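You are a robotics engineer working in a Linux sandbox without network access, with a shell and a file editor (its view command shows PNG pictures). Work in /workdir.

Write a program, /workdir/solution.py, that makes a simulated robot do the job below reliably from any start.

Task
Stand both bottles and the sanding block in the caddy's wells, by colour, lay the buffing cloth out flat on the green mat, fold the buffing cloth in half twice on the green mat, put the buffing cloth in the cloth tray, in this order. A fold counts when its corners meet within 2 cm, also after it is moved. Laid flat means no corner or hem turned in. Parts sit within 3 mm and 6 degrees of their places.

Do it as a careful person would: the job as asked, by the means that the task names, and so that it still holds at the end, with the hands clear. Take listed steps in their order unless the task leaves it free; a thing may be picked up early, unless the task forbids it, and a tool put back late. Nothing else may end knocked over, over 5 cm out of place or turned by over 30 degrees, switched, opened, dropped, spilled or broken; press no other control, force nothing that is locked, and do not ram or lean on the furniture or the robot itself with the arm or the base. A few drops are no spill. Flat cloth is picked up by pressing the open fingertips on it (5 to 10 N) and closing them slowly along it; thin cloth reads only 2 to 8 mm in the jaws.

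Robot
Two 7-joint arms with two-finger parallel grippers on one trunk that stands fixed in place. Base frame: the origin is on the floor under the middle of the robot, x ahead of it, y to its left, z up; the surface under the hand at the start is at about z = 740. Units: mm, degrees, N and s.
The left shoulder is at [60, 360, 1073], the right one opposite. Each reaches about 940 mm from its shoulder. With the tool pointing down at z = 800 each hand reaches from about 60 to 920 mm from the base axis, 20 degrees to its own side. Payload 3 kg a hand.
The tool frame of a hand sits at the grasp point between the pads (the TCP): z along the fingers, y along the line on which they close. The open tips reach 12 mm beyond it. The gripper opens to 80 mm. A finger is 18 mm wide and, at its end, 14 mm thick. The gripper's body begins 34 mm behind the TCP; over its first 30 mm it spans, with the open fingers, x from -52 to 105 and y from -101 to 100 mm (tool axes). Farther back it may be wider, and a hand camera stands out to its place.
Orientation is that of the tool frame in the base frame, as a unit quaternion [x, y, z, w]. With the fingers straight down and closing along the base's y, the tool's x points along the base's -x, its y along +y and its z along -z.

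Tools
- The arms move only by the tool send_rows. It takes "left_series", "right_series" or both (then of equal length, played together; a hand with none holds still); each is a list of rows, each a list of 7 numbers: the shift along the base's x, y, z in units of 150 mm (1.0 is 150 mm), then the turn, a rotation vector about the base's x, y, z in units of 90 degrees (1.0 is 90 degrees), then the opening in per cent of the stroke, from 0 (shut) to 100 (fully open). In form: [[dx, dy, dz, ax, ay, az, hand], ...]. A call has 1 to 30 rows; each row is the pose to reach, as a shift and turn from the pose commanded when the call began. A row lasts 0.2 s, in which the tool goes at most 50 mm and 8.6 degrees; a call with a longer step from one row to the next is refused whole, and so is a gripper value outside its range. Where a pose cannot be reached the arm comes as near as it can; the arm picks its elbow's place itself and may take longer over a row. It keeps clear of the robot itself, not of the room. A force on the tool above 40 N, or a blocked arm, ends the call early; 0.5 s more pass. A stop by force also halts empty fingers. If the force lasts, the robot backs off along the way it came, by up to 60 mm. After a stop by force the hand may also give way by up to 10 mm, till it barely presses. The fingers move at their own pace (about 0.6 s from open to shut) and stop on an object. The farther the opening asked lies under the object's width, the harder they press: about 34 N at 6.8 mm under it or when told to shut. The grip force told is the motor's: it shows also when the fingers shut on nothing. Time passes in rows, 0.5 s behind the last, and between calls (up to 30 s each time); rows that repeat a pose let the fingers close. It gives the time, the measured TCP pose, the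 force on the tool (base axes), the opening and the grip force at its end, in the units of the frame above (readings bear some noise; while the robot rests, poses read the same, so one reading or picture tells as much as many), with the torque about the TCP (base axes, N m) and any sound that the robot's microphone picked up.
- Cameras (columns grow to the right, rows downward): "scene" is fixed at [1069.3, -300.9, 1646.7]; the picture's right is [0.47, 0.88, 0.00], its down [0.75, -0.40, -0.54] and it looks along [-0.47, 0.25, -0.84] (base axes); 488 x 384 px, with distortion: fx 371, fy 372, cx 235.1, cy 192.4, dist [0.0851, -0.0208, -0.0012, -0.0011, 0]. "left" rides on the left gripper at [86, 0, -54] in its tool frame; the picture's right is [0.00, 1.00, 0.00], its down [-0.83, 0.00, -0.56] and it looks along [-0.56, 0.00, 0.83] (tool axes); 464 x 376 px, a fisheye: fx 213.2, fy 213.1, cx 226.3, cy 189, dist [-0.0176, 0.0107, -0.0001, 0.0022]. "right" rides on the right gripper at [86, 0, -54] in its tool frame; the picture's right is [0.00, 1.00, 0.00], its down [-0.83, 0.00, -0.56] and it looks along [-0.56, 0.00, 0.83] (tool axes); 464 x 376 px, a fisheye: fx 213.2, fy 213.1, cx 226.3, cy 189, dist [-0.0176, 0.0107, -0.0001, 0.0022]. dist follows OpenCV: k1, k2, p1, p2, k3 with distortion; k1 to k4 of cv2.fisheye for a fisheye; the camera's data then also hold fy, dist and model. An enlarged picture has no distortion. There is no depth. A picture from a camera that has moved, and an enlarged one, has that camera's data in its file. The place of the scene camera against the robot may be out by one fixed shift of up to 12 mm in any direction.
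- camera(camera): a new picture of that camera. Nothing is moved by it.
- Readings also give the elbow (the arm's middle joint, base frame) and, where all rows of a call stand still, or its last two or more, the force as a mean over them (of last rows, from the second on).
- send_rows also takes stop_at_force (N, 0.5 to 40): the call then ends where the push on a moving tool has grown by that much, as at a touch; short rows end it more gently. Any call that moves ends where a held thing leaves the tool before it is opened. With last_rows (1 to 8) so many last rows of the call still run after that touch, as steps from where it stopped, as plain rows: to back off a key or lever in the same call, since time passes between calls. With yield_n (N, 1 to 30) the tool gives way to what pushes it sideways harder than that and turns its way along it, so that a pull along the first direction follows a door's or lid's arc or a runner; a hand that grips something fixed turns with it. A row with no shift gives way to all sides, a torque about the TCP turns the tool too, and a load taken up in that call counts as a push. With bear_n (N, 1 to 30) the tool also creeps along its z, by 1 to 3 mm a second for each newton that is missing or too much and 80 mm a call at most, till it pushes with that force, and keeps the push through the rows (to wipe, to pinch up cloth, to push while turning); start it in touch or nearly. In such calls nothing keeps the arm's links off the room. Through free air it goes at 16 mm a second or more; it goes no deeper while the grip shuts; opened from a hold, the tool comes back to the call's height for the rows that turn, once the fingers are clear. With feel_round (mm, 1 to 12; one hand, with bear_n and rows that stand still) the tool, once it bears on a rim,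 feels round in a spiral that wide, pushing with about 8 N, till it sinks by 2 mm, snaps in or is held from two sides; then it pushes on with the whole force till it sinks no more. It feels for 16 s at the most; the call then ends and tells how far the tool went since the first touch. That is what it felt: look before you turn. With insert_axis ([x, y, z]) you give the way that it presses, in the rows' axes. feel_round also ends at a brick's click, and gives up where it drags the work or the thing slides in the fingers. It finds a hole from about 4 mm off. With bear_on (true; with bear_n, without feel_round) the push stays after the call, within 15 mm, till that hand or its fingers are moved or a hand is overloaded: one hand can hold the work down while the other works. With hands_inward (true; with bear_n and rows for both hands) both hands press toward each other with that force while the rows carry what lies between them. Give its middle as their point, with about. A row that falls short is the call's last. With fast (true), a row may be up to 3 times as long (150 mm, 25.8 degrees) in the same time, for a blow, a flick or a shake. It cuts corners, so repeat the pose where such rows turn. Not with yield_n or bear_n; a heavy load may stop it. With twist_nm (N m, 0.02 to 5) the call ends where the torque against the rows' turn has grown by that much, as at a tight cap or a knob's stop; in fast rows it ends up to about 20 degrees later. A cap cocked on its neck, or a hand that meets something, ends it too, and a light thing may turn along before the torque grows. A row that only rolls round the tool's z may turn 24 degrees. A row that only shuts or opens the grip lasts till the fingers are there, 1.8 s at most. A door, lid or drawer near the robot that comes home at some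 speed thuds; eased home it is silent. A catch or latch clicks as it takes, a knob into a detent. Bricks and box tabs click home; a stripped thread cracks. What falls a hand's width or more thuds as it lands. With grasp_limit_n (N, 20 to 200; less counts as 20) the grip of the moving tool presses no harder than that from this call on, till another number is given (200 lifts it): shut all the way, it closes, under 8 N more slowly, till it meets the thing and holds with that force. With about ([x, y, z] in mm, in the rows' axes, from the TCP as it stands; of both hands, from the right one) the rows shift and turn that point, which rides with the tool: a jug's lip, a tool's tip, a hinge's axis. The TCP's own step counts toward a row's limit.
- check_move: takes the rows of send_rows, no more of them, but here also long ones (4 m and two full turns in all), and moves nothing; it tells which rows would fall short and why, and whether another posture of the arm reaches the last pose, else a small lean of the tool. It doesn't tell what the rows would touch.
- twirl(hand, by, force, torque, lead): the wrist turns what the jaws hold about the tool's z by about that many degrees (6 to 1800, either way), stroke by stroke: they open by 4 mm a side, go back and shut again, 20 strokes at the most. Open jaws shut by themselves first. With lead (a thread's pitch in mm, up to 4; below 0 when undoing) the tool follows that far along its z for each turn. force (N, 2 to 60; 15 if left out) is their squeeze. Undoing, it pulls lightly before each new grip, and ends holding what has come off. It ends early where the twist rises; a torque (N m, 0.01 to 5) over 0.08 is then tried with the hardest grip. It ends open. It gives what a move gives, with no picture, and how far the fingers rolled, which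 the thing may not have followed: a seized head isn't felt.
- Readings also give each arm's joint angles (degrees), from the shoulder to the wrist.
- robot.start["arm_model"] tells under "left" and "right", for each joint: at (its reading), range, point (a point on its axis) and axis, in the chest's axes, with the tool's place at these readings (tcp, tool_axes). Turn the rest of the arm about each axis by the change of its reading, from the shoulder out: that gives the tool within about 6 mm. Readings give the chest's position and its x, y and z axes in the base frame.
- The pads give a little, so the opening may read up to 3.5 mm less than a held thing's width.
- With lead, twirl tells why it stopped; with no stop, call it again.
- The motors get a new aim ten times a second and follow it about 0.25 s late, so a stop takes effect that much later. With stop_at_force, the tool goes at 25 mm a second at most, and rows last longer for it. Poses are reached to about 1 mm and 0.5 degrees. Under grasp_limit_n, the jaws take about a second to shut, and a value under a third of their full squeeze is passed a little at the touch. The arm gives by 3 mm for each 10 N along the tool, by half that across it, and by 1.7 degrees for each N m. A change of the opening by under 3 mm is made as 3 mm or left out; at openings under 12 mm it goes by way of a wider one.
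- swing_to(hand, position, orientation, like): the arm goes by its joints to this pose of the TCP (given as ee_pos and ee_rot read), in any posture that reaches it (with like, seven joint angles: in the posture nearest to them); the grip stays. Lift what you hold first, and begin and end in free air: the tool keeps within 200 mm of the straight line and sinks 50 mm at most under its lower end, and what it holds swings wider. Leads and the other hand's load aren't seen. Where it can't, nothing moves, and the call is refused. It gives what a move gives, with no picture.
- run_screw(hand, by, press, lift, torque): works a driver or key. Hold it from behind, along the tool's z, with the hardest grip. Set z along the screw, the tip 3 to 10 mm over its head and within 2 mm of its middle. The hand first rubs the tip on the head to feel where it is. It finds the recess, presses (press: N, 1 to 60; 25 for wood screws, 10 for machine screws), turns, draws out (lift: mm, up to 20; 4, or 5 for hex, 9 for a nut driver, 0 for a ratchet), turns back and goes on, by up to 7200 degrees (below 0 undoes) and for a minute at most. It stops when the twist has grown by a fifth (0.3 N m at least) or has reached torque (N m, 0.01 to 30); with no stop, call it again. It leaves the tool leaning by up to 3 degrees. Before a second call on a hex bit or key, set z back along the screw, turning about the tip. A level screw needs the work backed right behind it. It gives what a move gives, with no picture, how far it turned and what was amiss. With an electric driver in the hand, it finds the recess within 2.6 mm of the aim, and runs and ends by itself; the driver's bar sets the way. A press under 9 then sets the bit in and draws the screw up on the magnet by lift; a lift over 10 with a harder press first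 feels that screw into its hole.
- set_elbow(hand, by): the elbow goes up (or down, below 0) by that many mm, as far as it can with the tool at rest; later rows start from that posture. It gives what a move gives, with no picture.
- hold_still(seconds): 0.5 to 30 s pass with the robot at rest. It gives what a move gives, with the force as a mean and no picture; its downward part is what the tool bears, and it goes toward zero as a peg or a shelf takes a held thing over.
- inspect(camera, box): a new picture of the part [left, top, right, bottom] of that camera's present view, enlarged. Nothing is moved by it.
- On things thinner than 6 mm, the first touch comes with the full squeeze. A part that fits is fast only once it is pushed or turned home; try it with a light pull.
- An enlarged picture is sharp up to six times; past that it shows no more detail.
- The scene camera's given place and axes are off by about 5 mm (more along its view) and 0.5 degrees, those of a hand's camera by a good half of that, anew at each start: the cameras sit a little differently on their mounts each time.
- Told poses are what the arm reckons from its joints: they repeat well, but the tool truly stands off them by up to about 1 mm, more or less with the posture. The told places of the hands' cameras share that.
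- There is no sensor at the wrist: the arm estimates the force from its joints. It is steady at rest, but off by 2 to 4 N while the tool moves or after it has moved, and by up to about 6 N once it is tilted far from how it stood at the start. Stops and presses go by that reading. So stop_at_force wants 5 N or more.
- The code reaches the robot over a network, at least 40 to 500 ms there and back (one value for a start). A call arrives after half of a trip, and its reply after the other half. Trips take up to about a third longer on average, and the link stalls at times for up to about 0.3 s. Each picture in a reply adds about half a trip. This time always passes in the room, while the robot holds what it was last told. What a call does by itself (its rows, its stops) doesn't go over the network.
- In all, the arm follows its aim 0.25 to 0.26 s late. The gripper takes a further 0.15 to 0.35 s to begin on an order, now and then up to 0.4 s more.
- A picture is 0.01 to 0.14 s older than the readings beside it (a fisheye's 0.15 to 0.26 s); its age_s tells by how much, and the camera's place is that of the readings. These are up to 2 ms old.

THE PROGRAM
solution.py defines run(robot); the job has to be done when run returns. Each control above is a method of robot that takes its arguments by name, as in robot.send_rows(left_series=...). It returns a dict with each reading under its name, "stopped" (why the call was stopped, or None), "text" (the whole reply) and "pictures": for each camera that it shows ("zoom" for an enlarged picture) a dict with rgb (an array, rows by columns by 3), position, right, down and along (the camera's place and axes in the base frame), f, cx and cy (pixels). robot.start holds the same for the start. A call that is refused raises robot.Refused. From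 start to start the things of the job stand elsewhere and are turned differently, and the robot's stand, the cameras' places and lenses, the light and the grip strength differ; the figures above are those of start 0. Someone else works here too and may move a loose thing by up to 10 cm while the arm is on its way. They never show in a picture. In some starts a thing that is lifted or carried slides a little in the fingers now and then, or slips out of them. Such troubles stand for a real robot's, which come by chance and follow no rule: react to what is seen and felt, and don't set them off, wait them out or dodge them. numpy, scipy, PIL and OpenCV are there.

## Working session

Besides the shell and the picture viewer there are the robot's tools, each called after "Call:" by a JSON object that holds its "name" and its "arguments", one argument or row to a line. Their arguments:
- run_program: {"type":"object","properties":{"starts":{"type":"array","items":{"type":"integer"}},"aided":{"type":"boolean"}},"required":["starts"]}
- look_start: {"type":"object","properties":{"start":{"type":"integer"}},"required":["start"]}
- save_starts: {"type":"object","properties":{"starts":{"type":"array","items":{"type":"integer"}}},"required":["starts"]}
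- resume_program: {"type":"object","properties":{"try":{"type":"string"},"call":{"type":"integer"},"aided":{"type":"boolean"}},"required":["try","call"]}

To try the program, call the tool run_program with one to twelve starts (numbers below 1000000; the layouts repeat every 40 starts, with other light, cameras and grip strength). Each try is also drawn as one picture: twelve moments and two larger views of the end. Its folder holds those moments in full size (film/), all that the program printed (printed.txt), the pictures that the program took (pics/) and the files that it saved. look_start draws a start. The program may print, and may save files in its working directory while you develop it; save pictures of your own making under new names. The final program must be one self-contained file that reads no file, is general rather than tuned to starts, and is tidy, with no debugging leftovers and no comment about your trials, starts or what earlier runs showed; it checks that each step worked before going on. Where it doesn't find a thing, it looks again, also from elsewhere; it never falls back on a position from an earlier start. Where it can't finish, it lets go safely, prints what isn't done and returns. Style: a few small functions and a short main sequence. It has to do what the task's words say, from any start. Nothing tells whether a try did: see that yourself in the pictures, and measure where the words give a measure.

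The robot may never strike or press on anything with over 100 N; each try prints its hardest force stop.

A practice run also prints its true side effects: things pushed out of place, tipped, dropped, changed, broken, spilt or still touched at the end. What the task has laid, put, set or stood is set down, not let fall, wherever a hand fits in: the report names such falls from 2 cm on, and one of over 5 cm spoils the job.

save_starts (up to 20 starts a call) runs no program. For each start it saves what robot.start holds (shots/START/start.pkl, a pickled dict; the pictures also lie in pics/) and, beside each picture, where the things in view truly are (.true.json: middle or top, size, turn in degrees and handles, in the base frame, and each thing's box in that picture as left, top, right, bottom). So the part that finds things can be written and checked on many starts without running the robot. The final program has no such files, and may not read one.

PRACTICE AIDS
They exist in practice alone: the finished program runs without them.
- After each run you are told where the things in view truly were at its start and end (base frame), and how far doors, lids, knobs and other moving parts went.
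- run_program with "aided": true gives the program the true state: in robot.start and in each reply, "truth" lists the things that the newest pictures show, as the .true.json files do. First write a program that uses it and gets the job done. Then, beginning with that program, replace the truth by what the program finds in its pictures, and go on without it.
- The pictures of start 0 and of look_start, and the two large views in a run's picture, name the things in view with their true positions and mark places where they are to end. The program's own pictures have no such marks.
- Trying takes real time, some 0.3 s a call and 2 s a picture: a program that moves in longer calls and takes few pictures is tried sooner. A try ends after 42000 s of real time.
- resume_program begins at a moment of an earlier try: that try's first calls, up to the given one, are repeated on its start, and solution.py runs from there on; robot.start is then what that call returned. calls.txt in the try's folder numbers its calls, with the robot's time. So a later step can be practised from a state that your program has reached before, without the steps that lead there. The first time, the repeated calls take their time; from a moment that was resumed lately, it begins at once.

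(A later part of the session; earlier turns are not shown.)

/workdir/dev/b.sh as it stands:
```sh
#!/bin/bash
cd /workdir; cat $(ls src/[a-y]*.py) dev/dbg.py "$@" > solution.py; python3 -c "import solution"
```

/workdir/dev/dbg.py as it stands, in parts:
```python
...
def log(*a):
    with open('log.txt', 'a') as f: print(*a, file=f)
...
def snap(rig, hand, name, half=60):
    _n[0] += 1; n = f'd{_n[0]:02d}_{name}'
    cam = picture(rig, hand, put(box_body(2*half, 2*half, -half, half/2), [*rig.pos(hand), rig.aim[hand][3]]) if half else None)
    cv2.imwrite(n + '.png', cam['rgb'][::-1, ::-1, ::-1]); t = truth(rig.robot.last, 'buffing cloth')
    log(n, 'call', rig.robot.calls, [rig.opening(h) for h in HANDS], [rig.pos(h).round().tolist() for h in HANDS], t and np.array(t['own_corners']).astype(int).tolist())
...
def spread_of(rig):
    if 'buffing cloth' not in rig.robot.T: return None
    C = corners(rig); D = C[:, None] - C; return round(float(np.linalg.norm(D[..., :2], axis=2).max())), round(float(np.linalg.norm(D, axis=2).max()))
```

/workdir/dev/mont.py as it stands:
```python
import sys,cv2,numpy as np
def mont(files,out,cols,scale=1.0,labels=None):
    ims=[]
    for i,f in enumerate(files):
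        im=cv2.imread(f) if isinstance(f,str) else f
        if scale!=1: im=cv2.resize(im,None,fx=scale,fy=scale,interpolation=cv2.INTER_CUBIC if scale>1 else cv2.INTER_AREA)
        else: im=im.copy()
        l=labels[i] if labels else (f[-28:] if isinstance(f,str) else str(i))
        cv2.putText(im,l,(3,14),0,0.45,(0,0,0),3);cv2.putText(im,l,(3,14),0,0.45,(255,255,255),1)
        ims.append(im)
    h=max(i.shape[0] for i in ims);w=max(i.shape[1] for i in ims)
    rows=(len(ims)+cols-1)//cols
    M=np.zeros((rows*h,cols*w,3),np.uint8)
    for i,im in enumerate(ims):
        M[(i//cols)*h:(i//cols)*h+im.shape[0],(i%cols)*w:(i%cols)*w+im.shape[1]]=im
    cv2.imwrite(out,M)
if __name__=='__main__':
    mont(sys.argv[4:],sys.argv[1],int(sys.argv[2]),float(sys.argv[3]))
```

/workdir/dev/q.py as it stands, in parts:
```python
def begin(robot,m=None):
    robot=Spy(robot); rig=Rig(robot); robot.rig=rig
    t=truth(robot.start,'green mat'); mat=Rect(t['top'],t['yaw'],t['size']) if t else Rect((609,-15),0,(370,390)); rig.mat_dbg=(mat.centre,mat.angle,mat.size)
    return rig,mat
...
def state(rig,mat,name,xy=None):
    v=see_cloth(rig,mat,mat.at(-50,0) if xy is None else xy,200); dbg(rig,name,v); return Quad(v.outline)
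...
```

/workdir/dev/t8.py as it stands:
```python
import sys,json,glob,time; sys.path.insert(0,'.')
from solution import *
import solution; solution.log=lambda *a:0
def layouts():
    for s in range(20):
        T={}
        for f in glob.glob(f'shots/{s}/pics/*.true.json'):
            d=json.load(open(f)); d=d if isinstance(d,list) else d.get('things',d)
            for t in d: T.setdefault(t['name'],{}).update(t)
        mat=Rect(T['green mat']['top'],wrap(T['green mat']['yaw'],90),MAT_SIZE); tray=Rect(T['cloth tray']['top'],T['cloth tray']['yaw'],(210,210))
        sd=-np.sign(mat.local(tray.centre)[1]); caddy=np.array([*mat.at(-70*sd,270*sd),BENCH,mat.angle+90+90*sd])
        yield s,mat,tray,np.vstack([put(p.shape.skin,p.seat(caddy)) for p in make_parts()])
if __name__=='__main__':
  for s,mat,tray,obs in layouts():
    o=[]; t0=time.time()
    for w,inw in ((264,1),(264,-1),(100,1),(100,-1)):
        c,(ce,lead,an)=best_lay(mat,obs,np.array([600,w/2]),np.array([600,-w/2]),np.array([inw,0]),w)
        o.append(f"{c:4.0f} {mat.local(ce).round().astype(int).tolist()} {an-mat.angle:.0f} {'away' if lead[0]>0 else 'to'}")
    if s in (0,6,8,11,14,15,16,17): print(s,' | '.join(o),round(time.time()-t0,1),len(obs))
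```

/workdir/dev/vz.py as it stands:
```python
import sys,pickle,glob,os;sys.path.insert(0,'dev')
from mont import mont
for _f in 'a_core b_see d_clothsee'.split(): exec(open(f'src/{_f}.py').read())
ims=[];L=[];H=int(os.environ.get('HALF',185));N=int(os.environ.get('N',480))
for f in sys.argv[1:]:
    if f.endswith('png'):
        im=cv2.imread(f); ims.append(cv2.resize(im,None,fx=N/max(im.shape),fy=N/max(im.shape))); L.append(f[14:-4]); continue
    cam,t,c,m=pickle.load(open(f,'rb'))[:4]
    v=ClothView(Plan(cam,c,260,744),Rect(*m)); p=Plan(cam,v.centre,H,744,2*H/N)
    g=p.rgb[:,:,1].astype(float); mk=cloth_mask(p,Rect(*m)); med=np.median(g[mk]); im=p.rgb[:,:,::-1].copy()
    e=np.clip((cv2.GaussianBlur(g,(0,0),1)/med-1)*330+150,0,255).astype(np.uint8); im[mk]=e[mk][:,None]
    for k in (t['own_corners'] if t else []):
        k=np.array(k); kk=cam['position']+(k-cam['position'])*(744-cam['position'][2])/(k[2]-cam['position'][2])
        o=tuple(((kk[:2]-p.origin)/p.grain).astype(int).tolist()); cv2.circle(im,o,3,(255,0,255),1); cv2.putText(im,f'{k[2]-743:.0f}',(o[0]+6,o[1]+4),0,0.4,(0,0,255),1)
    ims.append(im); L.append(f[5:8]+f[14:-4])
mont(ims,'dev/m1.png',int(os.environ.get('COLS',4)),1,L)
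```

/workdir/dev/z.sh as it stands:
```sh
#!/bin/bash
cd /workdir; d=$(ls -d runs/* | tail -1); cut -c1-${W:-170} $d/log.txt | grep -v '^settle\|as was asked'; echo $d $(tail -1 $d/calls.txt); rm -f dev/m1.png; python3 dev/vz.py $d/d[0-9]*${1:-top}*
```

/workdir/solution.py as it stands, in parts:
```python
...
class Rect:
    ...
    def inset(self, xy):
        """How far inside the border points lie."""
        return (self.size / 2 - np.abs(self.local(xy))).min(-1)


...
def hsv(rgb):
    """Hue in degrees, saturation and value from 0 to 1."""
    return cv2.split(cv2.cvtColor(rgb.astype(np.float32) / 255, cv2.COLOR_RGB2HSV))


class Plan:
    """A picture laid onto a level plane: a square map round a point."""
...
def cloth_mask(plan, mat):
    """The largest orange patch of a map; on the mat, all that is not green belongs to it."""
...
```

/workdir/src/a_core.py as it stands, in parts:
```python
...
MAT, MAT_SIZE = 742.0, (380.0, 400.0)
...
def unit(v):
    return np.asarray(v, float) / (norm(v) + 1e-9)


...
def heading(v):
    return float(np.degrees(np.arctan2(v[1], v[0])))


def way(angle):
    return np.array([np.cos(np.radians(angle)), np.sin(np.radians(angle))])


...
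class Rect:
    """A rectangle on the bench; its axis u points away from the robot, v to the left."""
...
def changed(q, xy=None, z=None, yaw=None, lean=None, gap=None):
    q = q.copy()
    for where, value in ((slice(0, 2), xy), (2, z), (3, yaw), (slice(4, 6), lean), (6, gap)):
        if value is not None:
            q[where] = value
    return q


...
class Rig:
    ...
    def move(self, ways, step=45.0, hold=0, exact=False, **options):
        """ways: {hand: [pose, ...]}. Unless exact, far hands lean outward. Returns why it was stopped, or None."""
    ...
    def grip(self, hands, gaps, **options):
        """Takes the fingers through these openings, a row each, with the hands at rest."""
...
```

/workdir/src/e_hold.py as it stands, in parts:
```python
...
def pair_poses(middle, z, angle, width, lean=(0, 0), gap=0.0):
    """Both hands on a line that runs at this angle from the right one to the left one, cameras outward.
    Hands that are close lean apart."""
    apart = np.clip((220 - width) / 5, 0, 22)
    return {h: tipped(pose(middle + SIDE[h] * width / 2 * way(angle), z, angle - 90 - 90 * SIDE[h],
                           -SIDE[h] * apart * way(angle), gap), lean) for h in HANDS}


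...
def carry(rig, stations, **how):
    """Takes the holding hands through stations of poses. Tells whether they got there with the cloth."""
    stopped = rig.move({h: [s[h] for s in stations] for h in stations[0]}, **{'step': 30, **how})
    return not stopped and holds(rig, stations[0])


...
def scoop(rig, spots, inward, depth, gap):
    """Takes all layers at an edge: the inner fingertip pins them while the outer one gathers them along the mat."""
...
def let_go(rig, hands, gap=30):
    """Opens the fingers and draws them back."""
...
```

View /workdir/dev/m1.png

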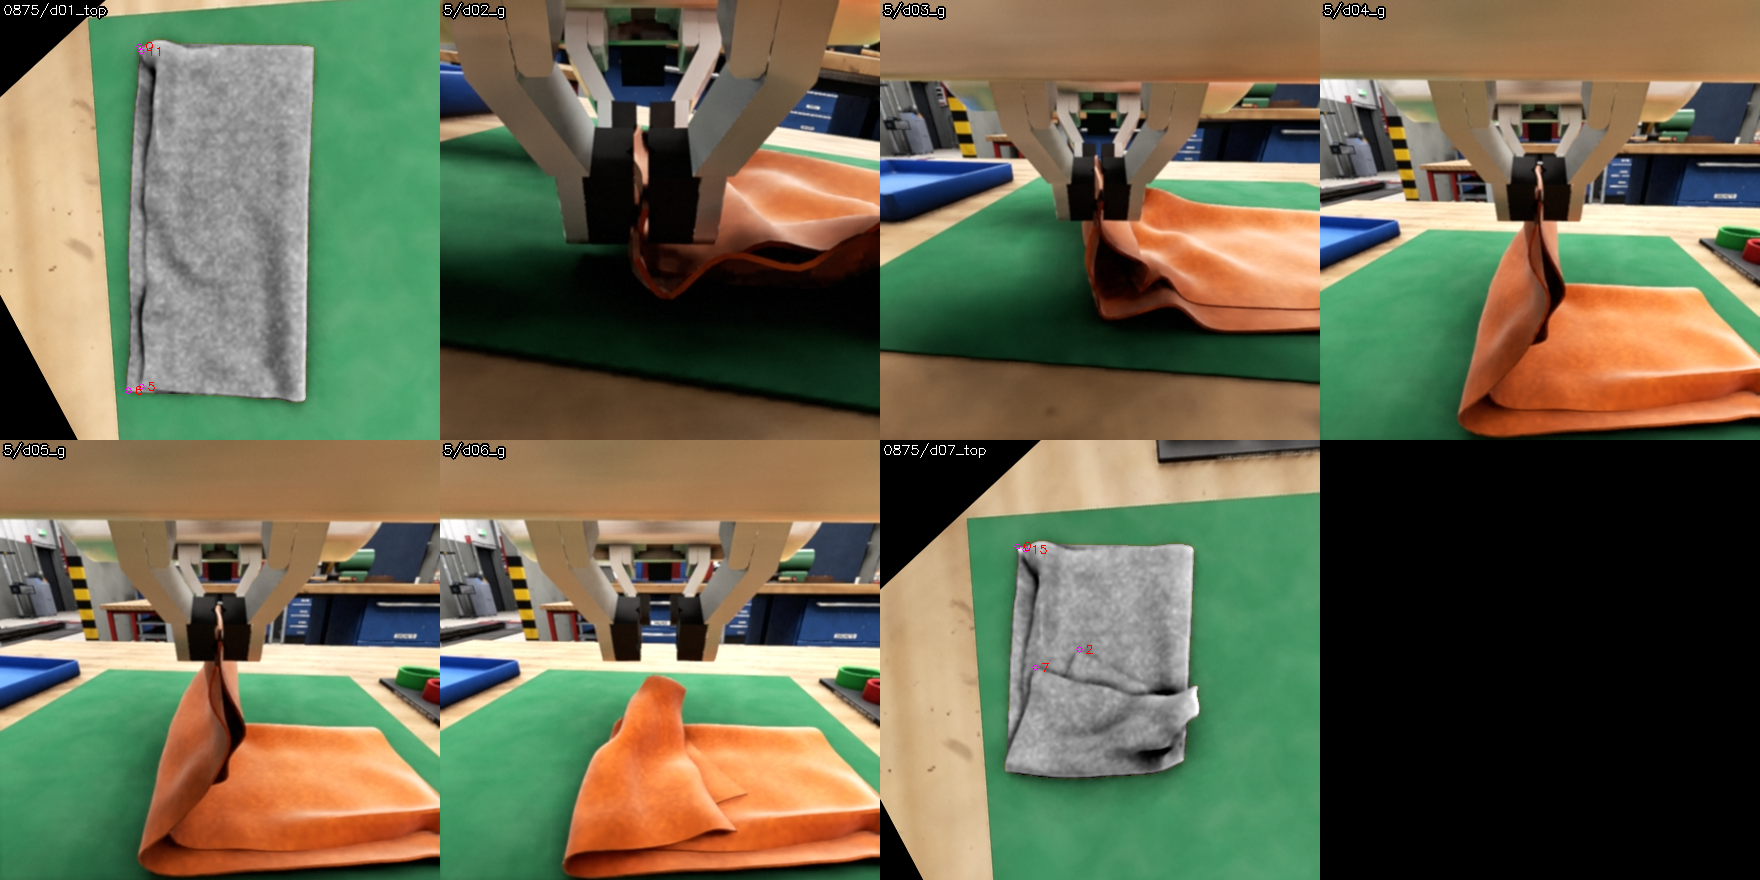

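```bash
cd /workdir && cat > dev/k7.py <<'E'

def run(robot):
    rig,mat=begin(robot); mat=Rect(mat.centre,mat.angle,MAT_SIZE)
    strip=state(rig,mat,'top')
    a,b=strip.middles[2],strip.middles[0]; inw=unit(b-a); an=heading(inw)+90; W=104; off=6*way(an); log(a,b)
    P=lambda run,z,lean=0,t=0: pair_poses(a+off+run*inw,MAT+z,an,W,lean*inw+t*way(an))
    ok=scoop(rig,P(32,17),inw,4.0,36)
    for st in ([P(50,50)],[P(100,95),P(148,110,0,4),P(200,95,0,8),P(250,65,0,14),P(278,52,0,16)]):
        ok=ok and carry(rig,st,step=20,hold=1,exact=True); snap(rig,'right','g',40); print(ok,end=' ')
    let_go(rig,['left'],24); rig.move({'left':[changed(rig.aim['left'],xy=(620,250),z=950)]}); snap(rig,'right','g',40)
    carry(rig,[{'right':P(286,24,-20,-18)['right']}],step=15,hold=1,exact=True); snap(rig,'right','g',40)
    rig.grip(['right'],[14,14]); snap(rig,'right','g',40)
    let_go(rig,['right'],24); state(rig,mat,'top'); print(spread_of(rig),rig.robot.calls)
E
dev/b.sh dev/q.py dev/k7.py
```

```text
(no output)
```

Call:
{"name": "resume_program", "arguments": {
  "try": "085_start5",
  "call": 109,
  "aided": true
}}

```text
start 5: the program ran to its end; ended at 360 s after 34 calls; force stops 0; side effects: none; picture: runs/088_start5/film.png
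truly, at the start (base frame, mm): polish bottle middle [763.0, -383.0, 790.0], turned -50.0 degrees; sealant bottle middle [537.0, -292.0, 786.0], turned -34.0 degrees; sanding block middle [659.0, -336.0, 763.0], turned -30.0 degrees; buffing cloth middle [646.0, 117.0, 762.0], its own corners [[696.0, 48.0, 743.0], [738.0, 115.0, 757.0], [568.0, 120.0, 743.0], [608.0, 59.0, 754.0]], 24% lying open; green mat top [686.0, 50.0, 742.0], turned 86.0 degrees; cloth tray top [773.0, 383.0, 744.0], turned 80.0 degrees; right lamp cluster middle [518.0, -525.0, 804.0], turned 86.0 degrees; red plug middle [621.0, -462.0, 746.0], turned 86.0 degrees; cloth tray middle [773.0, 383.0, 752.0], turned 80.0 degrees; polishing caddy middle [736.0, -225.0, 754.0], turned 176.0 degrees; red plug middle [617.0, -512.0, 746.0], turned 86.0 degrees
truly, at the end (base frame, mm): polish bottle middle [763.0, -383.0, 790.0], turned -50.0 degrees; sealant bottle middle [537.0, -292.0, 786.0], turned -34.0 degrees; sanding block middle [659.0, -336.0, 763.0], turned -30.0 degrees; buffing cloth middle [597.0, -48.0, 748.0], its own corners [[532.0, -125.0, 748.0], [533.0, -104.0, 746.0], [526.0, -111.0, 743.0], [513.0, -111.0, 753.0]], 28% lying open; green mat top [686.0, 50.0, 742.0], turned 86.0 degrees; cloth tray top [773.0, 383.0, 744.0], turned 80.0 degrees; right lamp cluster middle [518.0, -525.0, 804.0], turned 86.0 degrees; polishing caddy middle [736.0, -225.0, 754.0], turned 176.0 degrees; wiring chart middle [339.0, -717.0, 930.0], turned 86.0 degrees
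True True (24, 24) 34
```

```bash
cd /workdir && W=200 COLS=4 N=440 dev/z.sh _
```

```text
d01_top t 291.7 call 6 [79.9, 79.9] [[528, 175, 748], [529, -101, 754], [525, -110, 743], [517, 178, 749]] 0.5
  quad [[522, -114], [670, -109], [663, 187], [515, 180]] [149. 295.] 6.8 4.3
[588.96248617 183.12836713] [ 595.92160324 -111.58665964]
  pressed [(0.2, 8.3, 0.1), (-0.1, 6.6, -0.16)]
  STOP call 14 stopped in row 6 (left hand): the held thing left the tool; the commanded pose is now the measured one
  shut [10.0, 2.7] call 15
d02_g call 17 [10.0, 2.4] [[648.0, 134.0, 792.0], [544.0, 133.0, 790.0]] [[529, 134, 783], [534, -102, 758], [526, -110, 743], [518, 135, 782]]
d03_g call 19 [10.0, 2.4] [[654.0, -93.0, 793.0], [549.0, -95.0, 794.0]] [[538, -96, 784], [535, -100, 750], [526, -111, 743], [530, -86, 781]]
d04_g call 23 [24.0, 2.4] [[620.0, 250.0, 950.0], [549.0, -95.0, 794.0]] [[538, -95, 784], [535, -100, 750], [526, -111, 743], [529, -88, 780]]
d05_g call 25 [24.0, 2.4] [[620.0, 250.0, 950.0], [549.0, -104.0, 767.0]] [[533, -103, 764], [534, -105, 744], [526, -111, 743], [523, -101, 768]]
d06_g call 27 [24.0, 13.5] [[620.0, 250.0, 950.0], [549.0, -104.0, 767.0]] [[530, -111, 762], [535, -104, 748], [526, -111, 743], [516, -107, 761]]
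d07_top t 359.1 call 34 [79.9, 79.9] [[532, -125, 748], [533, -104, 746], [526, -111, 743], [513, -111, 753]] 0.28
  quad [[510, -125], [666, -139], [677, 22], [517, 28]] [158. 158.] 15.4 12.5
runs/088_start5 143 359.4 s inspect
```

View /workdir/dev/m1.png

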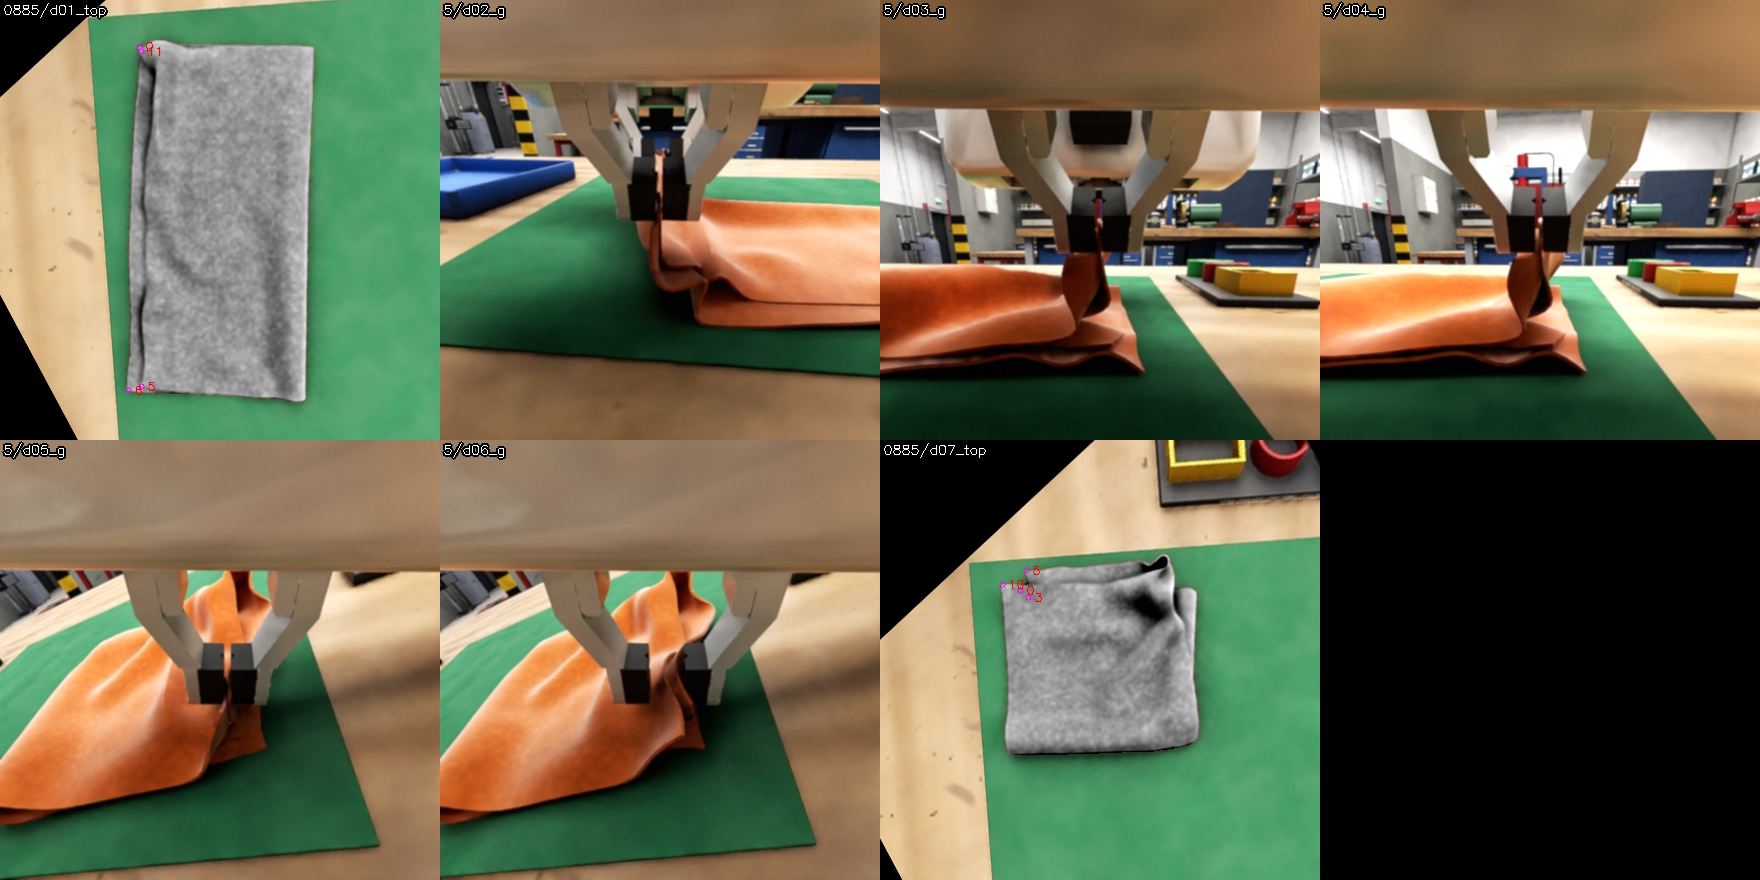

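```bash
cd /workdir && grep -h -B3 "NO ROOM" runs/083_start{9,16}/log.txt | grep "tip\|ROOM"; grep -A1 d08_top runs/083_start16/log.txt | cut -c1-170; ROWS=1 COLS=12 SC=0.32 python3 dev/t12.py runs/083_start{9,15,16}
```

```text
  NO ROOM left [593.0, 247.0, 777.0, 33.0, 0.0, 0.0, 0.0]
  NO ROOM left [593.0, 247.0, 777.0, 33.0, 0.0, 0.0, 0.0]
  NO ROOM left [631.0, 245.0, 777.0, -144.0, 0.0, 0.0, 0.0]
  NO ROOM left [631.0, 245.0, 777.0, -144.0, 0.0, 0.0, 0.0]
d08_top t 378.6 call 124 [79.9, 79.9] [[603, -90, 743], [568, 170, 743], [839, 233, 762], [890, -27, 743]] 0.95
  quad [[614, -97], [896, -39], [843, 241], [555, 193]] [290. 290.] 16.5 13.4
```

View /workdir/dev/m1.png

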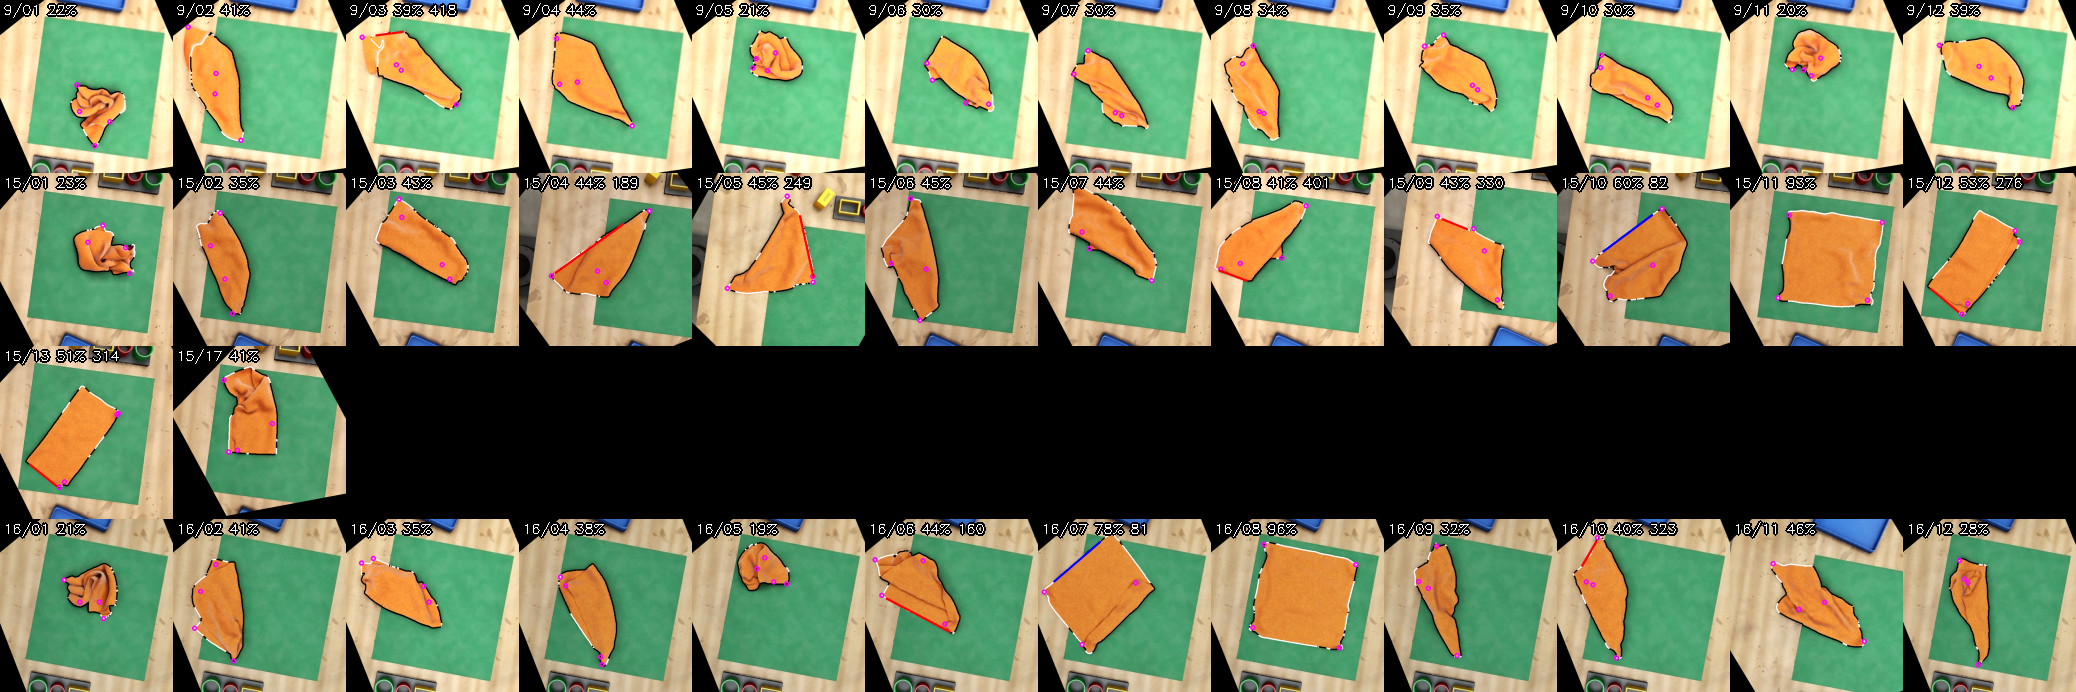

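```bash
cd /workdir && cat > dev/t13.py <<'E'
import sys,pickle,glob; sys.path.insert(0,'.')
from solution import *
for f in sys.argv[1:]:
    cam,t,c,m=pickle.load(open(f,'rb')); mat=Rect(*m); plan=Plan(cam,c,275,MAT+2)
    hue,sat,val=hsv(cv2.GaussianBlur(plan.rgb,(0,0),0.7)); mk=cloth_mask(plan,mat); inset=mat.inset(plan.points[:,:2]).reshape(hue.shape)
    core=ndimage.binary_erosion(mk,iterations=4); bench=(inset<-6)&ndimage.binary_erosion(plan.seen,iterations=3)&~ndimage.binary_dilation(mk,iterations=3)&(hue>10)&(hue<70)
    P=lambda a:np.percentile(a,(2,50,98)).round(2).tolist()
    print(f[5:-8],'cloth',P(sat[core]),np.median(hue[core]).round(),'bench',P(sat[bench]),np.median(hue[bench]).round(),np.median(val[bench]).round(2))
E
python3 dev/t13.py runs/083_start9/d0{2,3,8}_top.pkl runs/083_start{5,6,7,8,15,16,17}/d03_top.pkl runs/080_start0/d02_top.pkl runs/07[5-8]_start{1,2,3,4,10,11,12,13,14}/d02_top.pkl 2>&1 | head -30
```

```text
083_start9/d02 cloth [0.6, 0.73, 0.8] 33.0 bench [0.04, 0.29, 0.77] 40.0 1.0
083_start9/d03 cloth [0.53, 0.71, 0.76] 35.0 bench [0.05, 0.26, 0.72] 46.0 1.0
083_start9/d08 cloth [0.51, 0.73, 0.79] 32.0 bench [0.04, 0.28, 0.43] 42.0 1.0
083_start5/d03 cloth [0.68, 0.79, 0.81] 27.0 bench [0.21, 0.33, 0.45] 34.0 0.81
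083_start6/d03 cloth [0.67, 0.76, 0.81] 28.0 bench [0.21, 0.28, 0.39] 32.0 0.79
083_start7/d03 cloth [0.7, 0.8, 0.86] 27.0 bench [0.17, 0.35, 0.47] 36.0 0.65
083_start8/d03 cloth [0.59, 0.76, 0.8] 28.0 bench [0.22, 0.29, 0.39] 35.0 0.81
083_start15/d03 cloth [0.58, 0.77, 0.83] 28.0 bench [0.25, 0.32, 0.51] 33.0 0.85
083_start16/d03 cloth [0.54, 0.76, 0.8] 28.0 bench [0.22, 0.3, 0.41] 37.0 0.9
083_start17/d03 cloth [0.63, 0.75, 0.78] 29.0 bench [0.22, 0.3, 0.41] 34.0 0.95
080_start0/d02 cloth [0.6, 0.77, 0.82] 28.0 bench [0.12, 0.35, 0.46] 34.0 0.86
Traceback (most recent call last):
  File "/workdir/dev/t13.py", line 4, in <module>
    cam,t,c,m=pickle.load(open(f,'rb')); mat=Rect(*m); plan=Plan(cam,c,275,MAT+2)
                          ~~~~^^^^^^^^
FileNotFoundError: [Errno 2] No such file or directory: 'runs/07[5-8]_start1/d02_top.pkl'
```

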